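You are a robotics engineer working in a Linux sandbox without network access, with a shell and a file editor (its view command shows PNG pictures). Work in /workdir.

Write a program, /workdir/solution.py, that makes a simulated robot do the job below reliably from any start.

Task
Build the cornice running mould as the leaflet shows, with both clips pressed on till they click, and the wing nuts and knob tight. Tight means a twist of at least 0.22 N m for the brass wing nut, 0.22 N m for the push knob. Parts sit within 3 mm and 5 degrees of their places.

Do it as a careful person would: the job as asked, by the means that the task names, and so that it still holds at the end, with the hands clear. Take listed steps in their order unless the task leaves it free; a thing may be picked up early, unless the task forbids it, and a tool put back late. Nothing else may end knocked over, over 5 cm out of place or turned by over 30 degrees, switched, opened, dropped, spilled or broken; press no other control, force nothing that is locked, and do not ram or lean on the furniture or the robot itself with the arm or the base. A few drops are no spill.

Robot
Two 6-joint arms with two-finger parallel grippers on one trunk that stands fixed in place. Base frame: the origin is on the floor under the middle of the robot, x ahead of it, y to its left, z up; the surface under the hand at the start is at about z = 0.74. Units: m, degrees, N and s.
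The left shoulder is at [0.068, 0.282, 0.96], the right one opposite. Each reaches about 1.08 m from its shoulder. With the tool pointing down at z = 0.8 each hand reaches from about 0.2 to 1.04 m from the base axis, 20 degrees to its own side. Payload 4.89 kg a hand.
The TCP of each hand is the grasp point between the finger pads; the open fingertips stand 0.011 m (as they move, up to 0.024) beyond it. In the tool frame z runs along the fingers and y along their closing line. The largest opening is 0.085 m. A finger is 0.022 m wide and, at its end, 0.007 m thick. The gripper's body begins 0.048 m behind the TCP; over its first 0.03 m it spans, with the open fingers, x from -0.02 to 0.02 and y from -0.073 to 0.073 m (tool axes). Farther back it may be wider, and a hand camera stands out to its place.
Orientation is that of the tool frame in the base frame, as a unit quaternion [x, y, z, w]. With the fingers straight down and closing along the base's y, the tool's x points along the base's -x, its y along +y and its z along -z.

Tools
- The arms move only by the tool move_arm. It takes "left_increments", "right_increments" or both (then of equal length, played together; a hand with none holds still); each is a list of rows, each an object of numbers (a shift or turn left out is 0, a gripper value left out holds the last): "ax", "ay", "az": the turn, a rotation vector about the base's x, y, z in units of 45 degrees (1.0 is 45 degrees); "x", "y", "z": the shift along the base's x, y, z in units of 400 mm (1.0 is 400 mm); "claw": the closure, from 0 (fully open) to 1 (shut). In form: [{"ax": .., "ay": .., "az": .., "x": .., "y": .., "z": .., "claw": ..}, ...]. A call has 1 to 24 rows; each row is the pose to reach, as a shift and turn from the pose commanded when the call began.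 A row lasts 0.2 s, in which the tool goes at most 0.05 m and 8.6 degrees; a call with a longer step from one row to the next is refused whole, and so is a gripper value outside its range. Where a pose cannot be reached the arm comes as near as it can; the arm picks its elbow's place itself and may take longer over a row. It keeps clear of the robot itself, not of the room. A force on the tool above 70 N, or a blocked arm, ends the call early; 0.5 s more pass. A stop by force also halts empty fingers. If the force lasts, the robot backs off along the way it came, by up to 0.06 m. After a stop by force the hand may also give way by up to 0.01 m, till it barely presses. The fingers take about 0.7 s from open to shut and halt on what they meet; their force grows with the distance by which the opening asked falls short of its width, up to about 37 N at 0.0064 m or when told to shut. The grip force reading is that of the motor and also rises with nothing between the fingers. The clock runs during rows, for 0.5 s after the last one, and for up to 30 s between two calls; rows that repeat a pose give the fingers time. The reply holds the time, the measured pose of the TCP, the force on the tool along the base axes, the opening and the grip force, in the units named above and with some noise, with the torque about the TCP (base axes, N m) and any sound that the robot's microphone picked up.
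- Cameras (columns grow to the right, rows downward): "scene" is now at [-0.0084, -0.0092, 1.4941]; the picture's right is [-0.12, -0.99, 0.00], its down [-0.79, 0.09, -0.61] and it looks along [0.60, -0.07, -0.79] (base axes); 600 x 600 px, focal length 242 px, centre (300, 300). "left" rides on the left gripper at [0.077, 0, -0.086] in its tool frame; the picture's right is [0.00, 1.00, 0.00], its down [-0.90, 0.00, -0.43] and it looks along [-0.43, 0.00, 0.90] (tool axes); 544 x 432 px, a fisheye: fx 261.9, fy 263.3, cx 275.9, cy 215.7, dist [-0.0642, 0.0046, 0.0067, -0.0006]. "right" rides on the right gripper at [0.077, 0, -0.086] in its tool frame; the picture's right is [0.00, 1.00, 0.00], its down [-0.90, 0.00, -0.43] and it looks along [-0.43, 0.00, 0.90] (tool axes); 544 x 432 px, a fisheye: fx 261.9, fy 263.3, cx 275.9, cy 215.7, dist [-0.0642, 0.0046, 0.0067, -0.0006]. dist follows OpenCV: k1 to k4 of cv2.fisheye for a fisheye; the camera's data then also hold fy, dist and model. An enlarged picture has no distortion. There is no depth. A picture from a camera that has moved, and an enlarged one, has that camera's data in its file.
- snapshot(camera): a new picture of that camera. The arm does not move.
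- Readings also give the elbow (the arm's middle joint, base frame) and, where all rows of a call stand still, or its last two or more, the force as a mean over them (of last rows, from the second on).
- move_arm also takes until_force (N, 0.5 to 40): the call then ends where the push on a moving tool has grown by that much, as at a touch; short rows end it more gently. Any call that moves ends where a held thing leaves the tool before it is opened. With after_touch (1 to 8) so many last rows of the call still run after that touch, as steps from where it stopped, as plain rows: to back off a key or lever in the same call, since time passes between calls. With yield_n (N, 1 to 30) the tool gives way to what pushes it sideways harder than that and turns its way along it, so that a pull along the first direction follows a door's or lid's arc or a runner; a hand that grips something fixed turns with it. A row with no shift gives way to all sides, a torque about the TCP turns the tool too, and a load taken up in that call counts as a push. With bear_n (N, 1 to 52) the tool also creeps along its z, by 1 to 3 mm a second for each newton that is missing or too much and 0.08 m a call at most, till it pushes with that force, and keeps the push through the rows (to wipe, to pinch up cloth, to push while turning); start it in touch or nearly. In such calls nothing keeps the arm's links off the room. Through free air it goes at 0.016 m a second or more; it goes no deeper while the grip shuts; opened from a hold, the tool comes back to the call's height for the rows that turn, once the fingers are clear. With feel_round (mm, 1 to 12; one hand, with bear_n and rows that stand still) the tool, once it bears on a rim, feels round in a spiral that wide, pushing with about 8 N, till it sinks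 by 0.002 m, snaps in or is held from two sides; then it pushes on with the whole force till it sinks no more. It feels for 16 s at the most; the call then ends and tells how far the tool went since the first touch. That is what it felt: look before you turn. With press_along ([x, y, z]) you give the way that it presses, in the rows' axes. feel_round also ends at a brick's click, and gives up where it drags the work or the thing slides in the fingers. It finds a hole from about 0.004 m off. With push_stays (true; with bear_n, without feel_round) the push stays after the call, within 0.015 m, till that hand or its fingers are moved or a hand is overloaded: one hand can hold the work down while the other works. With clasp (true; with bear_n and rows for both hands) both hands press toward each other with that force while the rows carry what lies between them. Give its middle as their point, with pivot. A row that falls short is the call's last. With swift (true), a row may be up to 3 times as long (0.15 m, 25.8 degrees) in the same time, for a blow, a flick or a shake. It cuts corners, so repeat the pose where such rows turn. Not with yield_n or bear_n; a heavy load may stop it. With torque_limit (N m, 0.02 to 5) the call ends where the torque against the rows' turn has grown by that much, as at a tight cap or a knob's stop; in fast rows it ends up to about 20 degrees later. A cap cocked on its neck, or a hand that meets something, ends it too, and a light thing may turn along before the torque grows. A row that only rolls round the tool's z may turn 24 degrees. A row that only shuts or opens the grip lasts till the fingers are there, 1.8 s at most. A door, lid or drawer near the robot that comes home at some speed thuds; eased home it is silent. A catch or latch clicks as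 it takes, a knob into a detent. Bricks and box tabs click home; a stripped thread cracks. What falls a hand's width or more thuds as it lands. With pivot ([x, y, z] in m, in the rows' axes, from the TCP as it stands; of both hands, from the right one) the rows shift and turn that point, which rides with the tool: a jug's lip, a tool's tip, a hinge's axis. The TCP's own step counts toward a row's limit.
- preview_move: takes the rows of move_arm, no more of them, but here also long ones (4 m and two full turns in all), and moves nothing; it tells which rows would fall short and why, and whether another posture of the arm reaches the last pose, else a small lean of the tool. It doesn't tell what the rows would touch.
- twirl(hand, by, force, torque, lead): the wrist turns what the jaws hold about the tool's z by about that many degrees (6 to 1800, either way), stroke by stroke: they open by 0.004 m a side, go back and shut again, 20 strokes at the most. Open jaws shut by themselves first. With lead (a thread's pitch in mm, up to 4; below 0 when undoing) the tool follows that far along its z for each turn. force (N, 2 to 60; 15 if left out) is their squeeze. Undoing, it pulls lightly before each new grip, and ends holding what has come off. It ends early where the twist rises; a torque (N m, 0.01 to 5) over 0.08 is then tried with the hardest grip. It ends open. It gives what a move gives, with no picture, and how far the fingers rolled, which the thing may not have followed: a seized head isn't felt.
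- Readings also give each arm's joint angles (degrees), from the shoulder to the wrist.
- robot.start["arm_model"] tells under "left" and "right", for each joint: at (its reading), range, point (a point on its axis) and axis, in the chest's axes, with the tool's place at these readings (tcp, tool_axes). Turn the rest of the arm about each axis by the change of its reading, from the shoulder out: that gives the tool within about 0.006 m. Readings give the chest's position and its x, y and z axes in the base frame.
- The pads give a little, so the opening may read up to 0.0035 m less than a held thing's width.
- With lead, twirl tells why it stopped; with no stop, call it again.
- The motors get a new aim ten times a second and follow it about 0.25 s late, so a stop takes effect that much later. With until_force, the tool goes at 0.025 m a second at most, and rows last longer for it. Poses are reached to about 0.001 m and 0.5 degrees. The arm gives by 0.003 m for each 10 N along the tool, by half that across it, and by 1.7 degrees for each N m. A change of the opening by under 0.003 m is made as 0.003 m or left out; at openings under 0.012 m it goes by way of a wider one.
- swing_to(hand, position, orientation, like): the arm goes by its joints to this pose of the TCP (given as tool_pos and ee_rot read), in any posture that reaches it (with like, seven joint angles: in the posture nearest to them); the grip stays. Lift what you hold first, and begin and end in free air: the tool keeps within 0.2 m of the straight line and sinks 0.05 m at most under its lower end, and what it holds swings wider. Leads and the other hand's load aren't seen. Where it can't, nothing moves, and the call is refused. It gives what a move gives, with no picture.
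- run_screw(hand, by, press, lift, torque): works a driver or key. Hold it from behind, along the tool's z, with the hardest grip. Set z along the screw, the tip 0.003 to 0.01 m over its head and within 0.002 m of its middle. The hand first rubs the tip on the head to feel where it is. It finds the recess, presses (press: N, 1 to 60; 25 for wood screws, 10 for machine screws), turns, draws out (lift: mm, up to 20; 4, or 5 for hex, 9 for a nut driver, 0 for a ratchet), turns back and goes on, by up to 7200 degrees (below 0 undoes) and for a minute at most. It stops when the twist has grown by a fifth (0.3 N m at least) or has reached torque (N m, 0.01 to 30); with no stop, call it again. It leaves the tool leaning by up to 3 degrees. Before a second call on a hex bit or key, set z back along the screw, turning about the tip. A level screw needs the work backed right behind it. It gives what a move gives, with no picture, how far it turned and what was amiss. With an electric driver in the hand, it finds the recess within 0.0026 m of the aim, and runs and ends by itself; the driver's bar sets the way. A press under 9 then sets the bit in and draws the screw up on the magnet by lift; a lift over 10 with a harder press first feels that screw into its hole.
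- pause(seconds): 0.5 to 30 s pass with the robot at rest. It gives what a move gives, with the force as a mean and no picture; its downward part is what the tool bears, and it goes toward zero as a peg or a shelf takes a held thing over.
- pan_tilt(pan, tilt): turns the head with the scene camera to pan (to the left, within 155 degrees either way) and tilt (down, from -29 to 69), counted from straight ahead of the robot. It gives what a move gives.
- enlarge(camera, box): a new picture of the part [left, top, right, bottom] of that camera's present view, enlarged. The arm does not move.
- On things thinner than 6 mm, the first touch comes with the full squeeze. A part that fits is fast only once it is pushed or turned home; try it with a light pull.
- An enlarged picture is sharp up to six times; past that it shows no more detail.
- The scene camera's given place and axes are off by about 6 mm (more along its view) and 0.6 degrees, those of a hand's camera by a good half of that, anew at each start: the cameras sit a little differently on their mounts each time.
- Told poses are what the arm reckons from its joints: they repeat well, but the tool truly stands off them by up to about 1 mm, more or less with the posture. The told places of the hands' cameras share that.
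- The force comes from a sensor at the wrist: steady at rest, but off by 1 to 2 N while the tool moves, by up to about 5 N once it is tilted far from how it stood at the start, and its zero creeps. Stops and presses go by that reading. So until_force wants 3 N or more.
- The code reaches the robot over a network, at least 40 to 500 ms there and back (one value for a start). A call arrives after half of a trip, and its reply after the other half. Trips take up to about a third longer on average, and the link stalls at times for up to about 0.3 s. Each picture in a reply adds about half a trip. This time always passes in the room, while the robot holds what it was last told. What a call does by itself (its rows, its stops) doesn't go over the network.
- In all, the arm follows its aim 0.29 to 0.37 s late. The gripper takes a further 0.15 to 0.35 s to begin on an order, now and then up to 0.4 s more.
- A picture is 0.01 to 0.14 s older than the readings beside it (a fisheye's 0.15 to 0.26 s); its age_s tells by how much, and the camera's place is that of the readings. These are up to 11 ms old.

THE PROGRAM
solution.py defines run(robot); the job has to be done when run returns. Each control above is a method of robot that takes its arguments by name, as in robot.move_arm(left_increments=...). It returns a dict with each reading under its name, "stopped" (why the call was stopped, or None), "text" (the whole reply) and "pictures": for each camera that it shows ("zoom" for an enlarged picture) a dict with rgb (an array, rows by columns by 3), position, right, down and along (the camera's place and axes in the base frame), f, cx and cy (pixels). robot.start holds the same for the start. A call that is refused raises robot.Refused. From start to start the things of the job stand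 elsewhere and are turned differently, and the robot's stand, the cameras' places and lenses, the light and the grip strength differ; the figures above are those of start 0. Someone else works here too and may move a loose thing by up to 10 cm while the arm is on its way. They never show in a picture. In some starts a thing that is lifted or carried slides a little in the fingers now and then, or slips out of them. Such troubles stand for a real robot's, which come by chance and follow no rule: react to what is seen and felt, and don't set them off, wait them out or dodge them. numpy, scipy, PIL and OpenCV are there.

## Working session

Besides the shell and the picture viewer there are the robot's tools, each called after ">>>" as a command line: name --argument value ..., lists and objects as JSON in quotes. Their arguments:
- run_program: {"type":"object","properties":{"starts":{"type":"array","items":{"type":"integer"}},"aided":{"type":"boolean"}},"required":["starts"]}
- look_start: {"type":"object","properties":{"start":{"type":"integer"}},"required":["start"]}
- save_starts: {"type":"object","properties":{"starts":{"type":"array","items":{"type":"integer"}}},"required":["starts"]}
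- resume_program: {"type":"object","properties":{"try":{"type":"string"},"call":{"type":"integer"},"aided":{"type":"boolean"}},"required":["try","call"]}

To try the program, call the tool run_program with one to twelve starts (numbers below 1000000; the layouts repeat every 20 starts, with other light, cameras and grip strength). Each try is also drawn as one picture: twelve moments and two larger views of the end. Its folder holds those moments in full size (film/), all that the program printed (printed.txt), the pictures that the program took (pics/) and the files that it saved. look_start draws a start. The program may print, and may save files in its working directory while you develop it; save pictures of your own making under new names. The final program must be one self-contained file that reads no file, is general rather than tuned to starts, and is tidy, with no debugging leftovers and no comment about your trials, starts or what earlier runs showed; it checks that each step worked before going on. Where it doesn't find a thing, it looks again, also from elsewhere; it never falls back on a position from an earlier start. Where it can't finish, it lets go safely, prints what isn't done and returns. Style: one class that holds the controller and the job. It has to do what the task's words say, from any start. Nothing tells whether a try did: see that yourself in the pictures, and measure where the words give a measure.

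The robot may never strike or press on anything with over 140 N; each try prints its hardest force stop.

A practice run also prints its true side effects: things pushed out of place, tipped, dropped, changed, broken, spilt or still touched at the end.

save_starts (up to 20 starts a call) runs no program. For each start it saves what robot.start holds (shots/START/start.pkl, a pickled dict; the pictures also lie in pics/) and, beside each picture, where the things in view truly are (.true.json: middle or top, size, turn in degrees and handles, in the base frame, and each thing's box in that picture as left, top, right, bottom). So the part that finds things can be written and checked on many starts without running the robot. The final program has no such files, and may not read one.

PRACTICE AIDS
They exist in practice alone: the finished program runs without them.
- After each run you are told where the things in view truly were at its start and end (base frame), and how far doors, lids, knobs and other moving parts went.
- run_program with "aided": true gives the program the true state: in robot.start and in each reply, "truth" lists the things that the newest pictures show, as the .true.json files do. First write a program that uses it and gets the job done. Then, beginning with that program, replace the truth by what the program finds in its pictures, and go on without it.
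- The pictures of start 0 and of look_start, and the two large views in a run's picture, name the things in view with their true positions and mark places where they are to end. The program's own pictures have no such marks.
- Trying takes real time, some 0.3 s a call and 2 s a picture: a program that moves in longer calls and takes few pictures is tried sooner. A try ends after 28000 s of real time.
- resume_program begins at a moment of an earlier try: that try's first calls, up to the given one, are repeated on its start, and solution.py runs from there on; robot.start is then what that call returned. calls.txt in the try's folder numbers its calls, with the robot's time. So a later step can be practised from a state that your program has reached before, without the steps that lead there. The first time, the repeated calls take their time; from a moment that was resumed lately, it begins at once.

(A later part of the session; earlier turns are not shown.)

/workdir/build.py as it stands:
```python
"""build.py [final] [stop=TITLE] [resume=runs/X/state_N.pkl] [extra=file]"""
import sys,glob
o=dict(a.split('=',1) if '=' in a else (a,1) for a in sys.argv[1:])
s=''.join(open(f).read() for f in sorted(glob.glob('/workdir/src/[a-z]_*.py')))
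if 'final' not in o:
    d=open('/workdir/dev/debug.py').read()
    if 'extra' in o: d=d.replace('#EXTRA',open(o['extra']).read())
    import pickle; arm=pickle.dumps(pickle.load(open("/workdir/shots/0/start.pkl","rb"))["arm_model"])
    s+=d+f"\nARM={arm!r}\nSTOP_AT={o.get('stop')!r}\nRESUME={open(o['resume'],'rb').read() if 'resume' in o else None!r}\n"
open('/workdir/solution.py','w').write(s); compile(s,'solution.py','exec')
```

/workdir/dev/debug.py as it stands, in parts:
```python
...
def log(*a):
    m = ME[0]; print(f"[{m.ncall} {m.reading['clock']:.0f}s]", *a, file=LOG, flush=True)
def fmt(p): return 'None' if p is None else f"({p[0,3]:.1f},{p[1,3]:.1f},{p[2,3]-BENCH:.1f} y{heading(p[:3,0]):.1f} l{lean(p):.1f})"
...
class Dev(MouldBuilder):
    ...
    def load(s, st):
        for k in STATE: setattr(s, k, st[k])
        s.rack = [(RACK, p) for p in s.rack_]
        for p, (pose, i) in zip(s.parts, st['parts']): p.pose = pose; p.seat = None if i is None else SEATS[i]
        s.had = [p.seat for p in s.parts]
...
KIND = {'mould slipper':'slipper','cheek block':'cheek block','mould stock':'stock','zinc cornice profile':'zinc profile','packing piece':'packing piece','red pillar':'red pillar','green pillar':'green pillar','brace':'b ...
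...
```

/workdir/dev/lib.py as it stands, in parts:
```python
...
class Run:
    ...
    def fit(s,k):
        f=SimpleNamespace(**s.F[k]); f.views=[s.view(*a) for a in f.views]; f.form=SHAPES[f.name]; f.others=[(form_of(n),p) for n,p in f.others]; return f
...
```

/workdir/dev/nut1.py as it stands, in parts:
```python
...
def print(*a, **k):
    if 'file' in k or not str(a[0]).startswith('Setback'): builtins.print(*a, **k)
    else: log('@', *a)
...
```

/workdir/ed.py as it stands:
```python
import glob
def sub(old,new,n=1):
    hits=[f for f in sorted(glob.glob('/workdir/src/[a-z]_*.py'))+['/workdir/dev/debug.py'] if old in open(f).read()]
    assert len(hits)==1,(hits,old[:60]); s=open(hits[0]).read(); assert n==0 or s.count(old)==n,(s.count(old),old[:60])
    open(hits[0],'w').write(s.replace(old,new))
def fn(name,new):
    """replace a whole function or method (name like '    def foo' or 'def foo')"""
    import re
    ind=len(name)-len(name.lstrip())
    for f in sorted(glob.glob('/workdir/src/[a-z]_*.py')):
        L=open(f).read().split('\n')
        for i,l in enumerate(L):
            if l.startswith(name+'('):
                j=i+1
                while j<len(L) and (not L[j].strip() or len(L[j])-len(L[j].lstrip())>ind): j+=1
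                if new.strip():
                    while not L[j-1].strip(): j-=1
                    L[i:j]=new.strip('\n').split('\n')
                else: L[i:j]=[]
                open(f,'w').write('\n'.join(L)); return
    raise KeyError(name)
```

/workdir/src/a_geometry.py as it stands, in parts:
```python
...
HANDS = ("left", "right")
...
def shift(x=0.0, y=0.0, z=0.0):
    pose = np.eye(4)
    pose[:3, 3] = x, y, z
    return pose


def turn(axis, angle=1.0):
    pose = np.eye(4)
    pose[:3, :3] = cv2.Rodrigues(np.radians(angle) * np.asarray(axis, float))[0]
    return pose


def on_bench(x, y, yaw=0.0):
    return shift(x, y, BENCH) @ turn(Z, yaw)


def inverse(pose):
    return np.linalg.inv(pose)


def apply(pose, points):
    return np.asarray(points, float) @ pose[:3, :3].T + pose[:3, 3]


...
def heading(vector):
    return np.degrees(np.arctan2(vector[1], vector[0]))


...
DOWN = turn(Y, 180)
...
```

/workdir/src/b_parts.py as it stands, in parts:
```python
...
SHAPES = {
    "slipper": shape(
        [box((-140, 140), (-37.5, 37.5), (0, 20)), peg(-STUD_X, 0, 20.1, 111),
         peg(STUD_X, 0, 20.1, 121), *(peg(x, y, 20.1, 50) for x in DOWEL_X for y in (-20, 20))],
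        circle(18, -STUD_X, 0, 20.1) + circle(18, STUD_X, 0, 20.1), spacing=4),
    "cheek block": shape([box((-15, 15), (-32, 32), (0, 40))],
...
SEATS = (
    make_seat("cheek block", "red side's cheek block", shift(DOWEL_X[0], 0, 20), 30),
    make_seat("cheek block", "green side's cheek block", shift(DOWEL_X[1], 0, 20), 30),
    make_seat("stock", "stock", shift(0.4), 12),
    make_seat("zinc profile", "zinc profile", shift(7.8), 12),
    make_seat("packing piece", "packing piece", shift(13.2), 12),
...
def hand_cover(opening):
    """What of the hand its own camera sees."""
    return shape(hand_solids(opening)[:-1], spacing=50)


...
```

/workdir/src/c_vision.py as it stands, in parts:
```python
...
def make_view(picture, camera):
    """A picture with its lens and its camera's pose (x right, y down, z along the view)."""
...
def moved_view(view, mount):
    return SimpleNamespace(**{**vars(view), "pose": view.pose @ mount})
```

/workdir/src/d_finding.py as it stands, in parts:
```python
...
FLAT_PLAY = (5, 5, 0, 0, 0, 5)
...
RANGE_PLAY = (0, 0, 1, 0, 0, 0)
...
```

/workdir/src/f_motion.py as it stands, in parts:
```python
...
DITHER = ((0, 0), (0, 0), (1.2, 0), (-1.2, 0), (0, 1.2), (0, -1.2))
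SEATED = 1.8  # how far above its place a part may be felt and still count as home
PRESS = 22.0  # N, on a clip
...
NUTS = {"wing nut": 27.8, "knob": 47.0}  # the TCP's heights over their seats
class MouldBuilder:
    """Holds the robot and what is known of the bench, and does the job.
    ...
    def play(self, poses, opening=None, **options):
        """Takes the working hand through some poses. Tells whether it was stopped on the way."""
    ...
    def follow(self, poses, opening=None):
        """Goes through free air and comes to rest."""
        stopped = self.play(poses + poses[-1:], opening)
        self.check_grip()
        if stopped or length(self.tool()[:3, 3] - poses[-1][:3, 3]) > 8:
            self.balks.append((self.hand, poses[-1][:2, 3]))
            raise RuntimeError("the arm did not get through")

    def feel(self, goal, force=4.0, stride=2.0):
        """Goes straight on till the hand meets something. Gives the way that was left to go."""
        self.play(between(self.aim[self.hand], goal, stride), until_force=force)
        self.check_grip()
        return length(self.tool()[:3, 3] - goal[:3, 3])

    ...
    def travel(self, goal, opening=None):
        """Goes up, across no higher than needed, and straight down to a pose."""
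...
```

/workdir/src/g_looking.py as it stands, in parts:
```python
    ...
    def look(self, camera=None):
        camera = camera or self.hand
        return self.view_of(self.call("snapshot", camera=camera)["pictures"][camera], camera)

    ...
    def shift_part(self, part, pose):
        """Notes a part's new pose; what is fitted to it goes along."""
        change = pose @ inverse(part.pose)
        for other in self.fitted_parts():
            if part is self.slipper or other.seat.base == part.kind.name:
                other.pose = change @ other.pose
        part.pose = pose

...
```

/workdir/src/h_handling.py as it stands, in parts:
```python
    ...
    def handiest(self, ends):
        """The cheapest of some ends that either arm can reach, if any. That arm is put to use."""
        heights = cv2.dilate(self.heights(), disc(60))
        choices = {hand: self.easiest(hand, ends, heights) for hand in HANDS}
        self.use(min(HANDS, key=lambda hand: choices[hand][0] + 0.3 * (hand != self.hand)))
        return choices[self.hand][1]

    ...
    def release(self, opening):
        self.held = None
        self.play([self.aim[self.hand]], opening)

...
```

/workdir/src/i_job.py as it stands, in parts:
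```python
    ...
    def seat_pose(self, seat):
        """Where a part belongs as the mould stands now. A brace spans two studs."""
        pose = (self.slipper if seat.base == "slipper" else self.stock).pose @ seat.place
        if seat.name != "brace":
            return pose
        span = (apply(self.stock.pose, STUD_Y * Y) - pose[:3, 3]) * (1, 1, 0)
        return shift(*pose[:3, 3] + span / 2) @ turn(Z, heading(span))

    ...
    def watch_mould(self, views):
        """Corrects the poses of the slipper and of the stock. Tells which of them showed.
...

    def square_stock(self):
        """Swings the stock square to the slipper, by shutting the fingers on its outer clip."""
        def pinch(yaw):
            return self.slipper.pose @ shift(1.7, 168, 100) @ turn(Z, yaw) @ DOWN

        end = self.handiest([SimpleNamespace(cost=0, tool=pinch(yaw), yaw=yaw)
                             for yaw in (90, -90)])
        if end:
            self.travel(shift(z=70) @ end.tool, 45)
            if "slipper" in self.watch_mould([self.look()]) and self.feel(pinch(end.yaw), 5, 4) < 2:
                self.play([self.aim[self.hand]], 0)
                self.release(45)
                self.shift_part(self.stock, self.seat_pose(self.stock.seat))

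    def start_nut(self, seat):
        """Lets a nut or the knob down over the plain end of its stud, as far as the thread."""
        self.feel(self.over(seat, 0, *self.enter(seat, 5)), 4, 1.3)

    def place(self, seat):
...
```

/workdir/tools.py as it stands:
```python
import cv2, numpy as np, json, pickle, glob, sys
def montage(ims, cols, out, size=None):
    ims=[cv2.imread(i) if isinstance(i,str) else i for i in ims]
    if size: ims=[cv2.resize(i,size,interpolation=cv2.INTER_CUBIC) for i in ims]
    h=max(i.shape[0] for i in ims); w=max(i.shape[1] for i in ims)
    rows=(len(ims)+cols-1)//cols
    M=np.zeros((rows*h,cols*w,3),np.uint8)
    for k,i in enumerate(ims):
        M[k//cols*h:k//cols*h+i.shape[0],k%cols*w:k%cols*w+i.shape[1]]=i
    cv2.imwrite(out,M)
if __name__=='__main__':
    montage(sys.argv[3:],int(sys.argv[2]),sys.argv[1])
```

```bash
cd /workdir && cat > tmp/swing.py <<'EOF'
exec(open('/workdir/dev/lib.py').read())
cv2.setNumThreads(1)
S={90:((366,70,76),(279,44,-90.2)),96:((306,58,78),(353,-58.7,179.8)),99:((311,69,-84),(309.3,69.7,-84.8)),98:((368,72,-87),(280.7,-45,-90.2)),94:((355,60,-90),(354,60,-90.5)),95:((358,60,-91),(279.3,43.7,-91.3))}
def V(f,cam):
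    d=json.load(open(f[:-4]+'.json')); d['rgb']=cv2.imread(f)[...,::-1]; return make_view(d,cam)
CAM=np.eye(4); CAM[:3,:3]=Rotation.from_matrix(np.array([[0,1,0],[-.9,0,-.43],[-.43,0,.9]]).T).as_matrix(); CAM[:3,3]=77,0,-86
for s in map(int,sys.argv[1:]):
    a,b=S[s]; M={}
    for cam in HANDS:
        vs=[V(f,cam) for f in sorted(glob.glob(f'runs/039_start{s}/pics/*_{cam}.png'),key=lambda f:int(os.path.basename(f).split('_')[0])) if not os.path.basename(f).startswith('000')][:4]
        pose,mount=on_bench(*a),np.eye(4)
        for reach in 30,6,2:
            r=fit([moved_view(v,mount) for v in vs],SHAPES['slipper'],pose,(20,20,0,0,0,4),reach=reach,mount_play=(4,4,6,.5,.5,.5)); pose,mount=r.pose,mount@r.mount
        M[cam]=mount
    fs=sorted(glob.glob(f'runs/039_start{s}/pics/*_left.png')+glob.glob(f'runs/039_start{s}/pics/*_right.png'),key=lambda f:int(os.path.basename(f).split('_')[0]))[-46:]
    print('start',s)
    for f in fs:
        cam=f[:-4].split('_')[-1]; v=V(f,cam); tool=v.pose@inverse(CAM); v=moved_view(v,M[cam]); v.covers=[(hand_cover(30),tool)]
        sl=on_bench(*b); t=(inverse(sl)@tool)[:3,3]
        if abs(t[0])>125 or not -15<t[1]<180: continue
        st=sl@shift(.4)
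        r=fit([v],SHAPES['slipper'],sl,FLAT_PLAY,[(SHAPES['stock'],st)]+[(SHAPES[x.name],sl@x.place) for x in SEATS[:2]+SEATS[3:5]+SEATS[7:9]],5,mount_play=RANGE_PLAY)
        st=r.pose@shift(.4)
        q=fit([v],SHAPES['stock'],st,(4,.3,0,0,0,3),[(SHAPES['slipper'],r.pose)]+[(SHAPES[x.name],r.pose@x.place) for x in SEATS[:2]+SEATS[3:9]],4,st,RANGE_PLAY)
        rel=inverse(r.pose)@q.pose; d=inverse(sl)@r.pose
        print(f"{os.path.basename(f)[:-4]:11s} tool {t.round()} slipper s{r.support:.2f} n{r.count:3d} {d[0,3]:4.1f} {d[1,3]:4.1f} y{heading(d[:3,0]):5.2f} | stock s{q.support:.2f} x0 {rel[0,3]:4.1f} x168 {apply(rel,168*Y)[0]:4.1f}")
EOF
python3 tmp/swing.py 99 > tmp/s99.txt & python3 tmp/swing.py 96 > tmp/s96.txt; wait; cat tmp/s99.txt tmp/s96.txt
```

```text
start 99
346_right   tool [-114.   -2.  200.] slipper s0.82 n208  2.4  1.1 y 0.60 | stock s0.80 x0 -0.5 x168 -4.9
350_right   tool [-112.   -1.  179.] slipper s0.76 n201  2.5  1.2 y 0.62 | stock s0.78 x0 -0.5 x168 -5.1
357_right   tool [-112.   -1.  159.] slipper s0.72 n186  2.2  1.3 y 0.62 | stock s0.77 x0 -0.4 x168 -4.9
364_right   tool [-112.   -1.  134.] slipper s0.79 n165  2.0  1.2 y 0.54 | stock s0.76 x0 -0.2 x168 -5.1
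381_right   tool [117.   1. 221.] slipper s0.71 n177  2.3  0.0 y 0.67 | stock s0.52 x0  0.3 x168  1.3
385_right   tool [116.   1. 199.] slipper s0.66 n172  2.2  0.1 y 0.64 | stock s0.58 x0 -0.9 x168 -5.5
394_right   tool [116.   1. 144.] slipper s0.79 n167  1.6  0.3 y 0.62 | stock s0.00 x0  0.4 x168  0.4
396_right   tool [  1. 168. 170.] slipper s0.64 n229  2.5  0.3 y 0.61 | stock s0.63 x0  0.0 x168 -4.9
416_left    tool [-56.  58. 169.] slipper s0.62 n250  1.5  1.9 y 0.75 | stock s0.49 x0 -0.3 x168 -3.0
419_left    tool [-58.  58. 170.] slipper s0.65 n255  1.4  2.0 y 0.77 | stock s0.49 x0 -0.1 x168 -2.4
423_left    tool [-58.  58. 149.] slipper s0.62 n238  1.5  2.1 y 0.71 | stock s0.54 x0 -0.4 x168 -2.7
427_left    tool [-58.  59. 130.] slipper s0.58 n205  1.5  2.1 y 0.73 | stock s0.60 x0  0.1 x168 -2.7
430_left    tool [-58.  59. 121.] slipper s0.60 n185  0.8  1.9 y 0.78 | stock s0.60 x0  0.6 x168 -1.9
437_left    tool [-57.  60. 160.] slipper s0.74 n229  1.7  2.1 y 0.77 | stock s0.69 x0 -0.4 x168 -3.2
439_left    tool [  0. 170. 170.] slipper s0.62 n229  2.1  1.6 y 0.79 | stock s0.68 x0 -0.3 x168 -2.6
459_right   tool [ 59.  59. 173.] slipper s0.54 n260  1.4 -0.5 y 0.68 | stock s0.47 x0  0.0 x168 -1.5
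463_right   tool [ 57.  58. 152.] slipper s0.50 n241  1.4 -0.3 y 0.62 | stock s0.44 x0 -0.0 x168 -2.1
467_right   tool [ 57.  58. 132.] slipper s0.59 n216  1.7 -0.1 y 0.70 | stock s0.47 x0 -0.2 x168  0.7
472_right   tool [ 57.  58. 171.] slipper s0.62 n255  2.3 -0.0 y 0.74 | stock s0.48 x0 -0.8 x168 -2.0
488_right   tool [-113.   -2.  163.] slipper s0.74 n188  2.4  1.6 y 0.55 | stock s0.63 x0 -0.5 x168 -3.3
491_right   tool [-113.   -1.  163.] slipper s0.72 n186  2.3  1.2 y 0.59 | stock s0.63 x0 -0.7 x168 -3.5
495_right   tool [-114.    1.  141.] slipper s0.73 n167  2.4  1.4 y 0.60 | stock s0.61 x0 -0.7 x168 -3.4
570_right   tool [-113.   -1.  174.] slipper s0.74 n301  1.8  0.7 y 0.77 | stock s0.76 x0 -0.4 x168 -1.1
585_right   tool [116.   2. 172.] slipper s0.74 n171  1.5 -0.7 y 0.72 | stock s0.29 x0 -1.0 x168 -3.0
589_right   tool [117.  -0. 152.] slipper s0.76 n167  1.5 -0.5 y 0.68 | stock s0.00 x0  0.4 x168  0.4
669_right   tool [115.   0. 184.] slipper s0.72 n300  0.7 -1.4 y 0.40 | stock s0.88 x0 -1.0 x168 -3.1
704_right   tool [ -3. 113. 191.] slipper s0.54 n231  1.0 -1.2 y 0.27 | stock s0.59 x0 -0.4 x168 -2.4
708_right   tool [ -1. 114. 170.] slipper s0.54 n224  0.8 -1.0 y 0.28 | stock s0.40 x0 -0.1 x168 -1.5
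763_right   tool [ -2. 113. 203.] slipper s0.61 n219  0.5 -1.6 y 0.21 | stock s0.41 x0  2.6 x168  0.8
start 96
373_right   tool [-115.   -0.  199.] slipper s0.85 n197 -0.4  1.3 y-0.03 | stock s0.77 x0  0.3 x168  1.0
376_right   tool [-114.    2.  201.] slipper s0.85 n201 -0.5  1.1 y-0.01 | stock s0.74 x0  0.4 x168  1.1
380_right   tool [-114.    2.  181.] slipper s0.78 n194 -0.2  1.1 y 0.01 | stock s0.74 x0  0.4 x168  1.2
389_right   tool [-115.    2.  136.] slipper s0.83 n157 -0.9  1.1 y 0.04 | stock s0.76 x0  0.8 x168  1.7
426_right   tool [115.   0. 220.] slipper s0.74 n263 -1.2  0.6 y-0.03 | stock s0.82 x0  1.1 x168  2.2
430_right   tool [115.   1. 199.] slipper s0.67 n252 -1.4 -0.2 y-0.25 | stock s0.79 x0  1.4 x168  1.9
438_right   tool [115.   2. 144.] slipper s0.79 n230 -0.9  1.1 y 0.02 | stock s0.81 x0  0.7 x168  1.9
441_right   tool [  2. 168. 171.] slipper s0.66 n 18 -0.0  1.0 y 0.80 | stock s0.75 x0 -0.2 x168  3.2
461_right   tool [-58.  57. 171.] slipper s0.56 n310  0.3  0.9 y-0.09 | stock s0.63 x0 -0.3 x168  0.4
464_right   tool [-57.  58. 173.] slipper s0.56 n311 -0.1  0.7 y-0.03 | stock s0.67 x0 -0.1 x168  1.0
468_right   tool [-57.  59. 151.] slipper s0.54 n278  0.1  0.8 y-0.13 | stock s0.59 x0 -0.3 x168  0.2
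472_right   tool [-57.  59. 131.] slipper s0.63 n243  0.2  0.8 y-0.10 | stock s0.64 x0 -0.4 x168  0.1
478_right   tool [-56.  59. 158.] slipper s0.68 n301 -0.3  1.0 y-0.04 | stock s0.67 x0  0.2 x168  0.9
480_right   tool [  2. 169. 171.] slipper s0.30 n 18 -0.0  0.5 y 0.44 | stock s0.62 x0 -0.4 x168  2.2
499_right   tool [ 57.  59. 172.] slipper s0.40 n311 -0.5  1.4 y 0.12 | stock s0.63 x0  0.4 x168  1.5
502_right   tool [ 58.  59. 175.] slipper s0.42 n311 -0.6  1.3 y 0.09 | stock s0.66 x0  0.5 x168  1.6
507_right   tool [ 57.  59. 154.] slipper s0.40 n300 -0.8  1.0 y 0.02 | stock s0.63 x0  0.7 x168  1.5
511_right   tool [ 58.  59. 134.] slipper s0.39 n246 -0.7  1.2 y 0.11 | stock s0.63 x0  0.6 x168  1.7
516_right   tool [ 58.  59. 175.] slipper s0.52 n313 -0.8  1.0 y 0.06 | stock s0.69 x0  0.5 x168  1.4
531_right   tool [-115.   -0.  163.] slipper s0.65 n182 -0.6  1.0 y-0.04 | stock s0.66 x0  0.3 x168  1.0
536_right   tool [-115.    2.  142.] slipper s0.58 n164 -0.5  1.3 y-0.02 | stock s0.69 x0  0.3 x168  0.9
609_right   tool [-115.    0.  174.] slipper s0.77 n178 -0.3  0.8 y 0.25 | stock s0.57 x0  0.5 x168  1.3
625_right   tool [116.   0. 173.] slipper s0.67 n240 -0.3  0.6 y 0.05 | stock s0.62 x0  0.4 x168  1.5
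629_right   tool [116.   2. 152.] slipper s0.67 n228 -0.2  0.7 y 0.17 | stock s0.58 x0  0.5 x168  1.6
703_right   tool [116.  -1. 183.] slipper s0.84 n215  1.3 -0.2 y-0.31 | stock s0.88 x0  0.9 x168 -0.6
738_right   tool [  4. 115. 191.] slipper s0.51 n276  1.2 -0.4 y-0.40 | stock s0.52 x0  0.7 x168 -0.9
742_right   tool [  3. 115. 170.] slipper s0.57 n262  1.2 -0.6 y-0.47 | stock s0.33 x0  1.1 x168 -0.9
797_right   tool [  3. 114. 203.] slipper s0.57 n253  0.3 -1.1 y-0.02 | stock s0.54 x0  0.1 x168  2.8
```

```bash
cd /workdir && grep -h "TRUE outer clip" runs/02[5-9]_*/dev.txt runs/03[01]_*/dev.txt | sed 's/.*clip \[ *//' | awk '{if ($1>-8 && $1<8) printf "%s ", $1}'; echo; cat > tmp/e.py <<'EOF'
from ed import *
fn("    def square_stock", '''    def square_stock(self):
        """Swings the stock square to the slipper by its outer clip.

        It leans before its foot slides, so it is rocked to and fro by less and less.
        """
        def pinch(yaw, aside=0.0):
            return self.slipper.pose @ shift(1.2 + aside, 168, 100) @ turn(Z, yaw) @ DOWN

        end = self.handiest([SimpleNamespace(cost=0, tool=pinch(yaw), yaw=yaw)
                             for yaw in (90, -90)])
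        if end:
            self.travel(shift(z=70) @ end.tool, 45)
            if "slipper" in self.watch_mould([self.look()]) and self.feel(pinch(end.yaw), 5, 4) < 2:
                self.play([self.aim[self.hand]], 0)
                self.follow([pinch(end.yaw, aside) for aside in np.repeat(ROCKING, 3)])
                self.release(45)
                self.shift_part(self.stock, self.seat_pose(self.stock.seat))
''')
sub('''SEATED = 1.8 ''','''ROCKING = (4, -3.5, 3, -2.5, 2, -1, 0)
SEATED = 1.8 ''')
EOF
PYTHONPATH=. python3 tmp/e.py; cat > dev/swing.py <<'EOF'
def swing(s, tag):
    T = {}
    for cam in (s.hand, 'scene'):
        for t in s.robot.snapshot(camera=cam)['truth']: T[(t['name'], tuple(t['centre']))] = t
    P = [(KIND[t['name']], 1000 * np.array(t['centre']), t) for t in T.values() if t['name'] in KIND]
    try:
        r, g, sl, st = ([p for p in P if p[0] == n][0] for n in ('red pillar', 'green pillar', 'slipper', 'stock'))
        M = on_bench(*((r[1] + g[1] + sl[1]) / 3)[:2], heading(g[1] - r[1]))
        C = sorted([apply(inverse(M), p[1]) for p in P if p[0] == 'clip'], key=lambda p: p[1])
        log('@', tag, 'mould', fmt(M), 'est', fmt(s.slipper.pose), f"stock {apply(inverse(M), st[1])[0]:.1f} t{st[2]['tilt']} clips", [round(float(c[0]), 1) for c in C])
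    except Exception as e: log('@', tag, e)
def _sq(s):
    swing(s, 'before'); MouldBuilder.square_stock(s); swing(s, 'after ')
Dev.square_stock = _sq
_fp = Dev.fit_part
def _fp2(s, seat):
    _fp(s, seat)
    if seat.name in NUTS or seat is SEATS[10]: swing(s, seat.title[-8:])
Dev.fit_part = _fp2
EOF
python3 build.py extra=dev/swing.py; grep -n "def square_stock" -B3 -A22 src/i_job.py | tail -8
```

```text
-1.5 -0.2 -0.7 0.3 1. -1.7 0.3 1.3 -6.5 -0.3 -0.2 -0.7 -0.6 -0.7 -2.7 -1.6 -1.5 0.3 -0.3 -0.4 -0.2 -1.3 0.7 -2. -1.2 -1.7 -1. -1.5 0.3 -0.5 -1.3 0.5 -0.2 0.3 
163-                self.release(45)
164-                self.shift_part(self.stock, self.seat_pose(self.stock.seat))
165-
166-    def start_nut(self, seat):
167-        """Lets a nut or the knob down over the plain end of its stud, as far as the thread."""
168-        self.feel(self.over(seat, 0, *self.enter(seat, 5)), 4, 1.3)
169-
170-    def place(self, seat):
```

>>> run_program --starts '[99,96]' --aided true

```text
start 99: the program ran to its end; ended at 1579 s after 753 calls; force stops 0; side effects: none; picture: runs/040_start99/film.png
truly, at the start (base frame, m): mould slipper middle [0.311, 0.069, 0.8], turned -84.0 degrees; cheek block middle [0.432, 0.104, 0.76], turned 177.0 degrees; cheek block middle [0.228, -0.139, 0.76], turned 5.0 degrees; mould stock middle [0.435, 0.26, 0.811], turned -90.0 degrees; zinc cornice profile middle [0.435, 0.32, 0.794], turned -90.0 degrees; packing piece middle [0.37, 0.38, 0.805], turned -90.0 degrees; red pillar middle [0.521, -0.237, 0.782], turned -159.0 degrees; brace middle [0.498, -0.001, 0.745], turned 16.0 degrees; green pillar middle [0.574, -0.192, 0.777], turned -31.0 degrees; brace middle [0.528, -0.214, 0.745], turned -125.0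 degrees; saddle clip middle [0.582, -0.099, 0.751], turned 56.0 degrees; saddle clip middle [0.505, 0.186, 0.751], turned 42.0 degrees; brass wing nut middle [0.332, -0.179, 0.75], turned 2.0 degrees; brass wing nut middle [0.469, -0.083, 0.75], turned -115.0 degrees; push knob middle [0.252, -0.242, 0.763], turned 29.0 degrees; running mould leaflet middle [0.741, 0.016, 0.873], turned -87.0 degrees
truly, at the end (base frame, m): mould slipper middle [0.309, 0.07, 0.8], turned -85.0 degrees; cheek block middle [0.307, 0.092, 0.78], turned -85.0 degrees; cheek block middle [0.312, 0.037, 0.78], turned 95.0 degrees; mould stock middle [0.373, 0.077, 0.8], turned -85.0 degrees; zinc cornice profile middle [0.374, 0.069, 0.782], turned -84.0 degrees; packing piece middle [0.311, 0.057, 0.793], turned -84.0 degrees; red pillar middle [0.298, 0.185, 0.792], turned -138.0 degrees; brace middle [0.361, 0.133, 0.83], turned -39.0 degrees; green pillar middle [0.32, -0.044, 0.797], turned -4.0 degrees; brace middle [0.371, 0.019, 0.84], turned -129.0 degrees; saddle clip middle [0.476, 0.086, 0.822], turned 96.0 degrees; saddle clip middle [0.377, 0.076, 0.822], turned 96.0 degrees; brass wing nut middle [0.32, -0.044, 0.855], turned 38.0 degrees; brass wing nut middle [0.298, 0.185, 0.845], turned -82.0 degrees; push knob middle [0.423, 0.082, 0.868], turned 17.0 degrees; running mould leaflet middle [0.741, 0.016, 0.873], turned -87.0 degrees
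The mould is built.
JUDGE ok

start 96: the program ran to its end; ended at 1423 s after 763 calls; force stops 0; side effects: none; picture: runs/040_start96/film.png
truly, at the start (base frame, m): mould slipper middle [0.306, 0.058, 0.8], turned 78.0 degrees; cheek block middle [0.597, -0.125, 0.76], turned -175.0 degrees; cheek block middle [0.33, -0.243, 0.76], turned 138.0 degrees; mould stock middle [0.435, 0.26, 0.811], turned -90.0 degrees; zinc cornice profile middle [0.435, 0.32, 0.794], turned -90.0 degrees; packing piece middle [0.37, 0.38, 0.805], turned -90.0 degrees; red pillar middle [0.524, 0.051, 0.782], turned -121.0 degrees; brace middle [0.491, 0.044, 0.745], turned -168.0 degrees; green pillar middle [0.234, -0.281, 0.777], turned 64.0 degrees; brace middle [0.539, -0.135, 0.745], turned -95.0 degrees; saddle clip middle [0.533, 0.131, 0.751], turned -3.0 degrees; saddle clip middle [0.423, 0.137, 0.751], turned 56.0 degrees; brass wing nut middle [0.425, -0.074, 0.75], turned 39.0 degrees; brass wing nut middle [0.475, -0.262, 0.75], turned -44.0 degrees; push knob middle [0.292, -0.367, 0.763], turned 62.0 degrees; running mould leaflet middle [0.745, 0.117, 0.873], turned -88.0 degrees
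truly, at the end (base frame, m): mould slipper middle [0.353, -0.059, 0.8], turned -180.0 degrees; cheek block middle [0.32, -0.059, 0.78], turned -180.0 degrees; cheek block middle [0.375, -0.059, 0.78], turned -180.0 degrees; mould stock middle [0.352, -0.124, 0.799], turned 180.0 degrees; zinc cornice profile middle [0.345, -0.124, 0.782], turned 180.0 degrees; packing piece middle [0.339, -0.06, 0.793], turned -180.0 degrees; red pillar middle [0.468, -0.059, 0.792], turned -136.0 degrees; brace middle [0.409, -0.116, 0.83], turned -135.0 degrees; green pillar middle [0.238, -0.06, 0.797], turned 94.0 degrees; brace middle [0.295, -0.117, 0.84], turned -45.0 degrees; saddle clip middle [0.351, -0.226, 0.823], turned 1.0 degrees; saddle clip middle [0.351, -0.128, 0.822], turned 0.0 degrees; brass wing nut middle [0.238, -0.059, 0.855], turned 35.0 degrees; brass wing nut middle [0.468, -0.059, 0.845], turned 4.0 degrees; push knob middle [0.352, -0.174, 0.868], turned 71.0 degrees; running mould leaflet middle [0.745, 0.117, 0.873], turned -88.0 degrees
The mould is built.
JUDGE ok
```

```bash
cd /workdir; for r in runs/040_*; do echo $r; grep "@ " $r/dev.txt | cut -c1-170; grep "TRUE outer\|TRUE knob\|TRUE stock" $r/dev.txt; done
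```

```text
runs/040_start96
[403 702s] @ before mould (354.0,-61.0,0.0 y-179.5 l0.0) est (353.5,-59.5,0.0 y-179.5 l0.0) stock 0.6 t0 clips [1.6, 1.5]
[410 720s] @ after  mould (354.0,-61.0,0.0 y-179.5 l0.0) est (353.5,-60.1,0.0 y-179.7 l0.0) stock 0.6 t0 clips [2.6, 3.5]
[439 763s] @ before mould (354.0,-61.0,0.0 y-179.5 l0.0) est (352.9,-59.7,0.0 y-179.8 l0.0) stock 0.6 t0 clips [2.6, 3.5]
[445 781s] @ after  mould (354.0,-61.0,0.0 y-179.5 l0.0) est (352.9,-59.4,0.0 y-179.6 l0.0) stock 1.6 t0 clips [2.6, 3.5]
[473 822s] @ 's brace mould (354.0,-61.0,0.0 y-179.5 l0.0) est (353.3,-59.7,0.0 y-179.6 l0.0) stock 1.6 t0 clips [2.6, 3.5]
[562 1018s] @ wing nut mould (354.0,-60.3,0.0 y-179.8 l0.0) est (353.1,-59.5,0.0 y-179.5 l0.0) stock 1.3 t0 clips [2.3, 2.7]
[652 1218s] @ wing nut mould (353.0,-60.3,0.0 y-179.8 l0.0) est (351.9,-58.8,0.0 y-179.8 l0.0) stock 1.3 t0 clips [2.3, 2.7]
[744 1413s] @ knob mould (353.0,-59.3,0.0 y-179.8 l0.0) est (352.1,-58.0,0.0 y-179.6 l0.0) stock 1.3 t0 clips [2.3, 2.7]
[746 1423s] TRUE stock [ 0.6  0.  -0.5] yaw 0 tilt 0
[746 1423s] TRUE outer clip [ 0.3 -1.   1.2] yaw 1 tilt 0
[746 1423s] TRUE knob [ 0.6 -0.  -0.5] yaw 0 tilt 0
runs/040_start99
[366 684s] @ before mould (311.0,68.7,0.0 y-84.5 l0.0) est (309.6,68.3,0.0 y-84.2 l0.0) stock -2.2 t0 clips [-0.8, -2.3]
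[372 704s] @ after  mould (311.0,68.7,0.0 y-84.5 l0.0) est (310.1,68.3,0.0 y-84.3 l0.0) stock -1.2 t0 clips [0.2, -1.3]
[401 757s] @ before mould (311.0,68.7,0.0 y-84.5 l0.0) est (311.4,68.7,0.0 y-84.0 l0.0) stock -1.2 t0 clips [0.3, -0.3]
[407 778s] @ after  mould (311.0,68.7,0.0 y-84.5 l0.0) est (310.7,68.4,0.0 y-84.0 l0.0) stock -1.1 t0 clips [0.3, -1.3]
[436 829s] @ 's brace mould (311.0,68.7,0.0 y-84.5 l0.0) est (309.6,68.3,0.0 y-84.3 l0.0) stock -1.1 t0 clips [0.3, -1.3]
[544 1117s] @ wing nut mould (310.7,69.7,0.0 y-84.3 l0.0) est (311.1,69.9,0.0 y-84.1 l0.0) stock -0.9 t0 clips [0.5, 0.4]
[639 1347s] @ wing nut mould (309.7,69.7,0.0 y-84.8 l0.0) est (307.9,69.5,0.0 y-84.7 l0.0) stock -1.4 t0 clips [-0.1, -1.0]
[733 1566s] @ knob mould (309.0,70.3,0.0 y-84.5 l0.0) est (307.8,69.6,0.0 y-84.9 l0.0) stock -0.5 t0 clips [0.9, 0.4]
[736 1578s] TRUE stock [-0.9 -0.7  0.5] yaw -0 tilt 0
[736 1578s] TRUE outer clip [-1.3 -0.3  0.2] yaw 1 tilt 0
[736 1578s] TRUE knob [-1.1 -0.4 -0.5] yaw 0 tilt 0
```

```bash
cd /workdir && cp tmp/final_039.py solution.py && for s in 90 99; do cmp solution.py runs/039_start$s/solution.py && echo same as run $s; done
grep -l "TRUE outer clip \[-6.5" runs/0[23]*/dev.txt | while read f; do echo $f; tail -2 $(dirname $f)/printed.txt | cut -c1-200; done
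for r in runs/040_*; do echo $r snaps $(grep -c "snap" $r/dev.txt); grep " tighten " $r/dev.txt | sed 's/\[0.*, \([^,]*, [^,]*\]\)$/... \1/' | cut -c1-140; done
grep -n "#" solution.py | grep -v -- "-----" | cut -c1-130; sed -n 1,22p solution.py; grep -niE "start [0-9]|trial|debug|earlier|todo|open\(" solution.py; ls runs/039_start91/film
python3 - <<'EOF'
import cv2,glob,numpy as np,os
ims=[]
for s in range(90,100):
    f=sorted(glob.glob(f'/workdir/runs/039_start{s}/pics/*.png'),key=lambda f:int(os.path.basename(f).split('_')[0]))[-1]
    im=cv2.resize(cv2.imread(f),(380,302)); im=(255*(im/255)**.75).astype('u1'); cv2.putText(im,str(s),(4,20),0,.7,(0,255,255),2); ims.append(im)
ims+=[np.zeros_like(ims[0])]*2
cv2.imwrite('/workdir/tmp/ends_039.png',np.vstack([np.hstack(ims[i:i+4]) for i in (0,4,8)]))
EOF
```

```text
same as run 90
same as run 99
runs/026_start44/dev.txt
Not done: green side's brace, red side's wing nut, green side's wing nut, knob
JUDGE stock [-2.8 -0.   0.5] y2 t0; outer clip [-6.5 -0.   0.2] y2 t0
runs/040_start96 snaps 2
[560 1016s]  tighten turned 2213 idle -0.02 ... 0.27, 0.35]
[650 1217s]  tighten turned 2212 idle -0.03 ... 0.27, 0.31]
[742 1412s]  tighten turned 2178 idle -0.02 ... 0.28, 0.35]
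runs/040_start99 snaps 2
[542 1116s]  tighten turned 2215 idle 0.01 ... 0.23, 0.35]
[637 1345s]  tighten turned 2215 idle -0.03 ... 0.3, 0.37]
[731 1565s]  tighten turned 2178 idle -0.04 ... 0.28, 0.36]
262:FACET = turn(Z, 15)[:3, 1]  # the edge over which the knob tips
325:WRIST = 242.0  # from the TCP back to the wrist's last bend
327:TRUNK = 242.0  # how near the wrist may come to the trunk's axis
639:FLOORS = (0, 12, 20, 60)  # the bench, the rack's board, the slipper and a cheek block on it
878:BRINK = np.float32(1)  # the height that marks where the bench may end
1055:SEATED = 1.8  # how far above its place a part may be felt and still count as home
1056:PRESS = 22.0  # N, on a clip
1057:TWIST = 0.33  # N m, on the wing nuts and the knob
1058:STROKE = 155.0  # how far the wrist rolls to either side
1059:LEAD = 2.0  # the hand's advance for a turn: the thread's pitch and a light push
1060:NUTS = {"wing nut": 27.8, "knob": 47.0}  # the TCP's heights over their seats
"""Builds the cornice running mould with two arms, guided by the hands' cameras and by touch.

Lengths are in millimetres and angles in degrees; a pose is a 4 x 4 matrix. The mould's frame
lies on the bench under the middle of the slipper: x runs to the green stud, y along the stock.
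"""
import functools
import itertools
from types import SimpleNamespace

import cv2
import numpy as np
from scipy import ndimage
from scipy.spatial import ConvexHull
from scipy.spatial.transform import Rotation

X, Y, Z = np.eye(3)
BENCH, BENCH_FRONT = 740.0, 195.0
HANDS = ("left", "right")


# ---------------------------------------------------------------------------- poses

00_0s.png
01_52s.png
02_109s.png
03_186s.png
04_261s.png
05_363s.png
06_503s.png
07_717s.png
08_931s.png
09_1147s.png
10_1341s.png
11_1550s.png
```

View /workdir/tmp/ends_039.png

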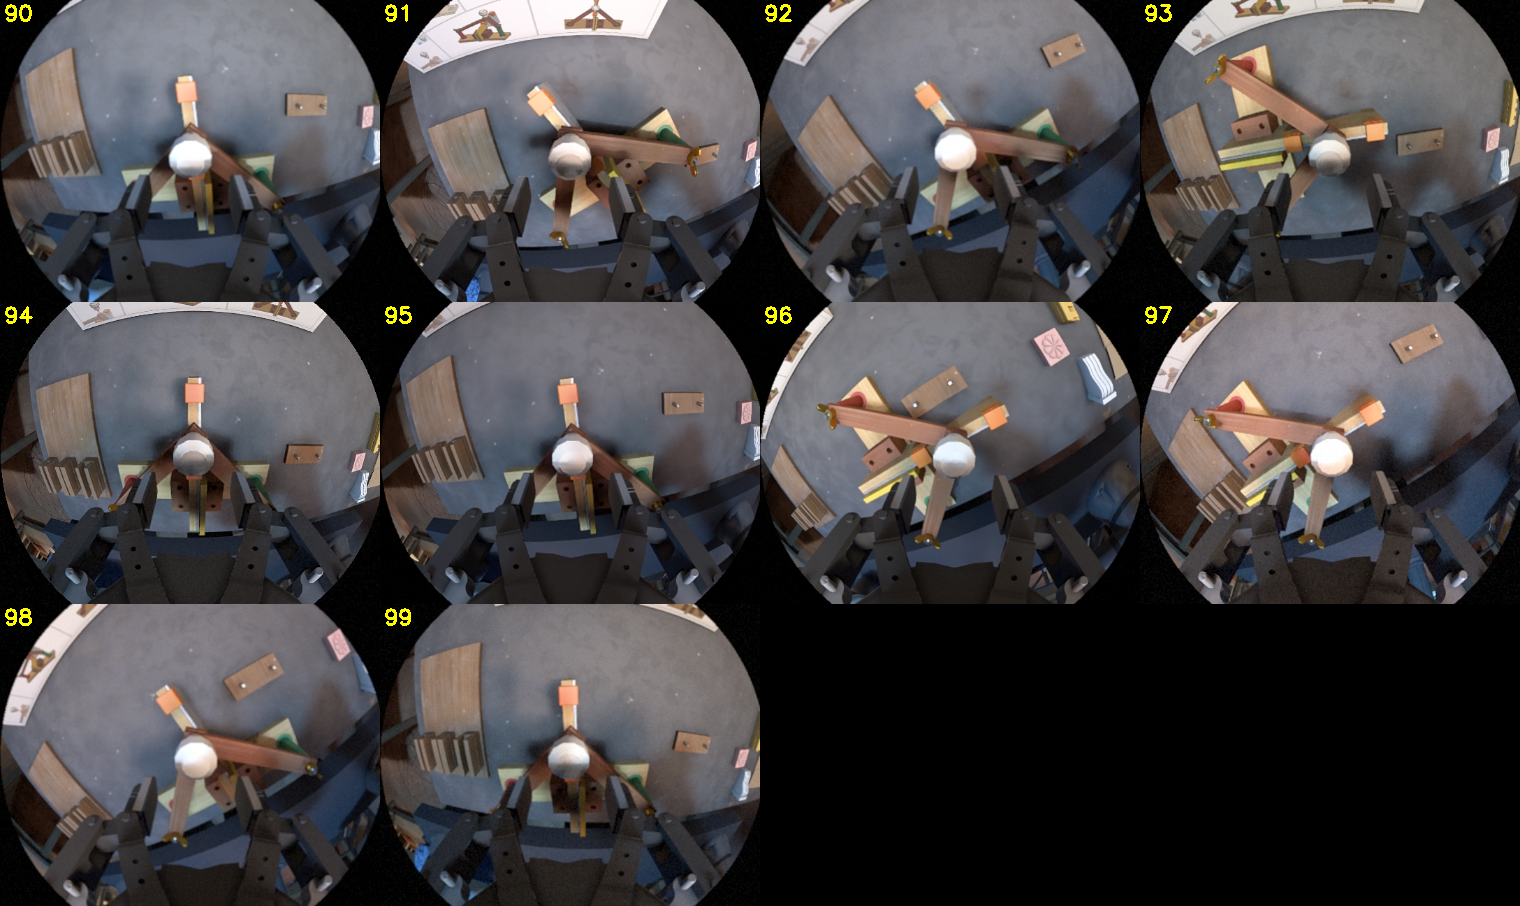

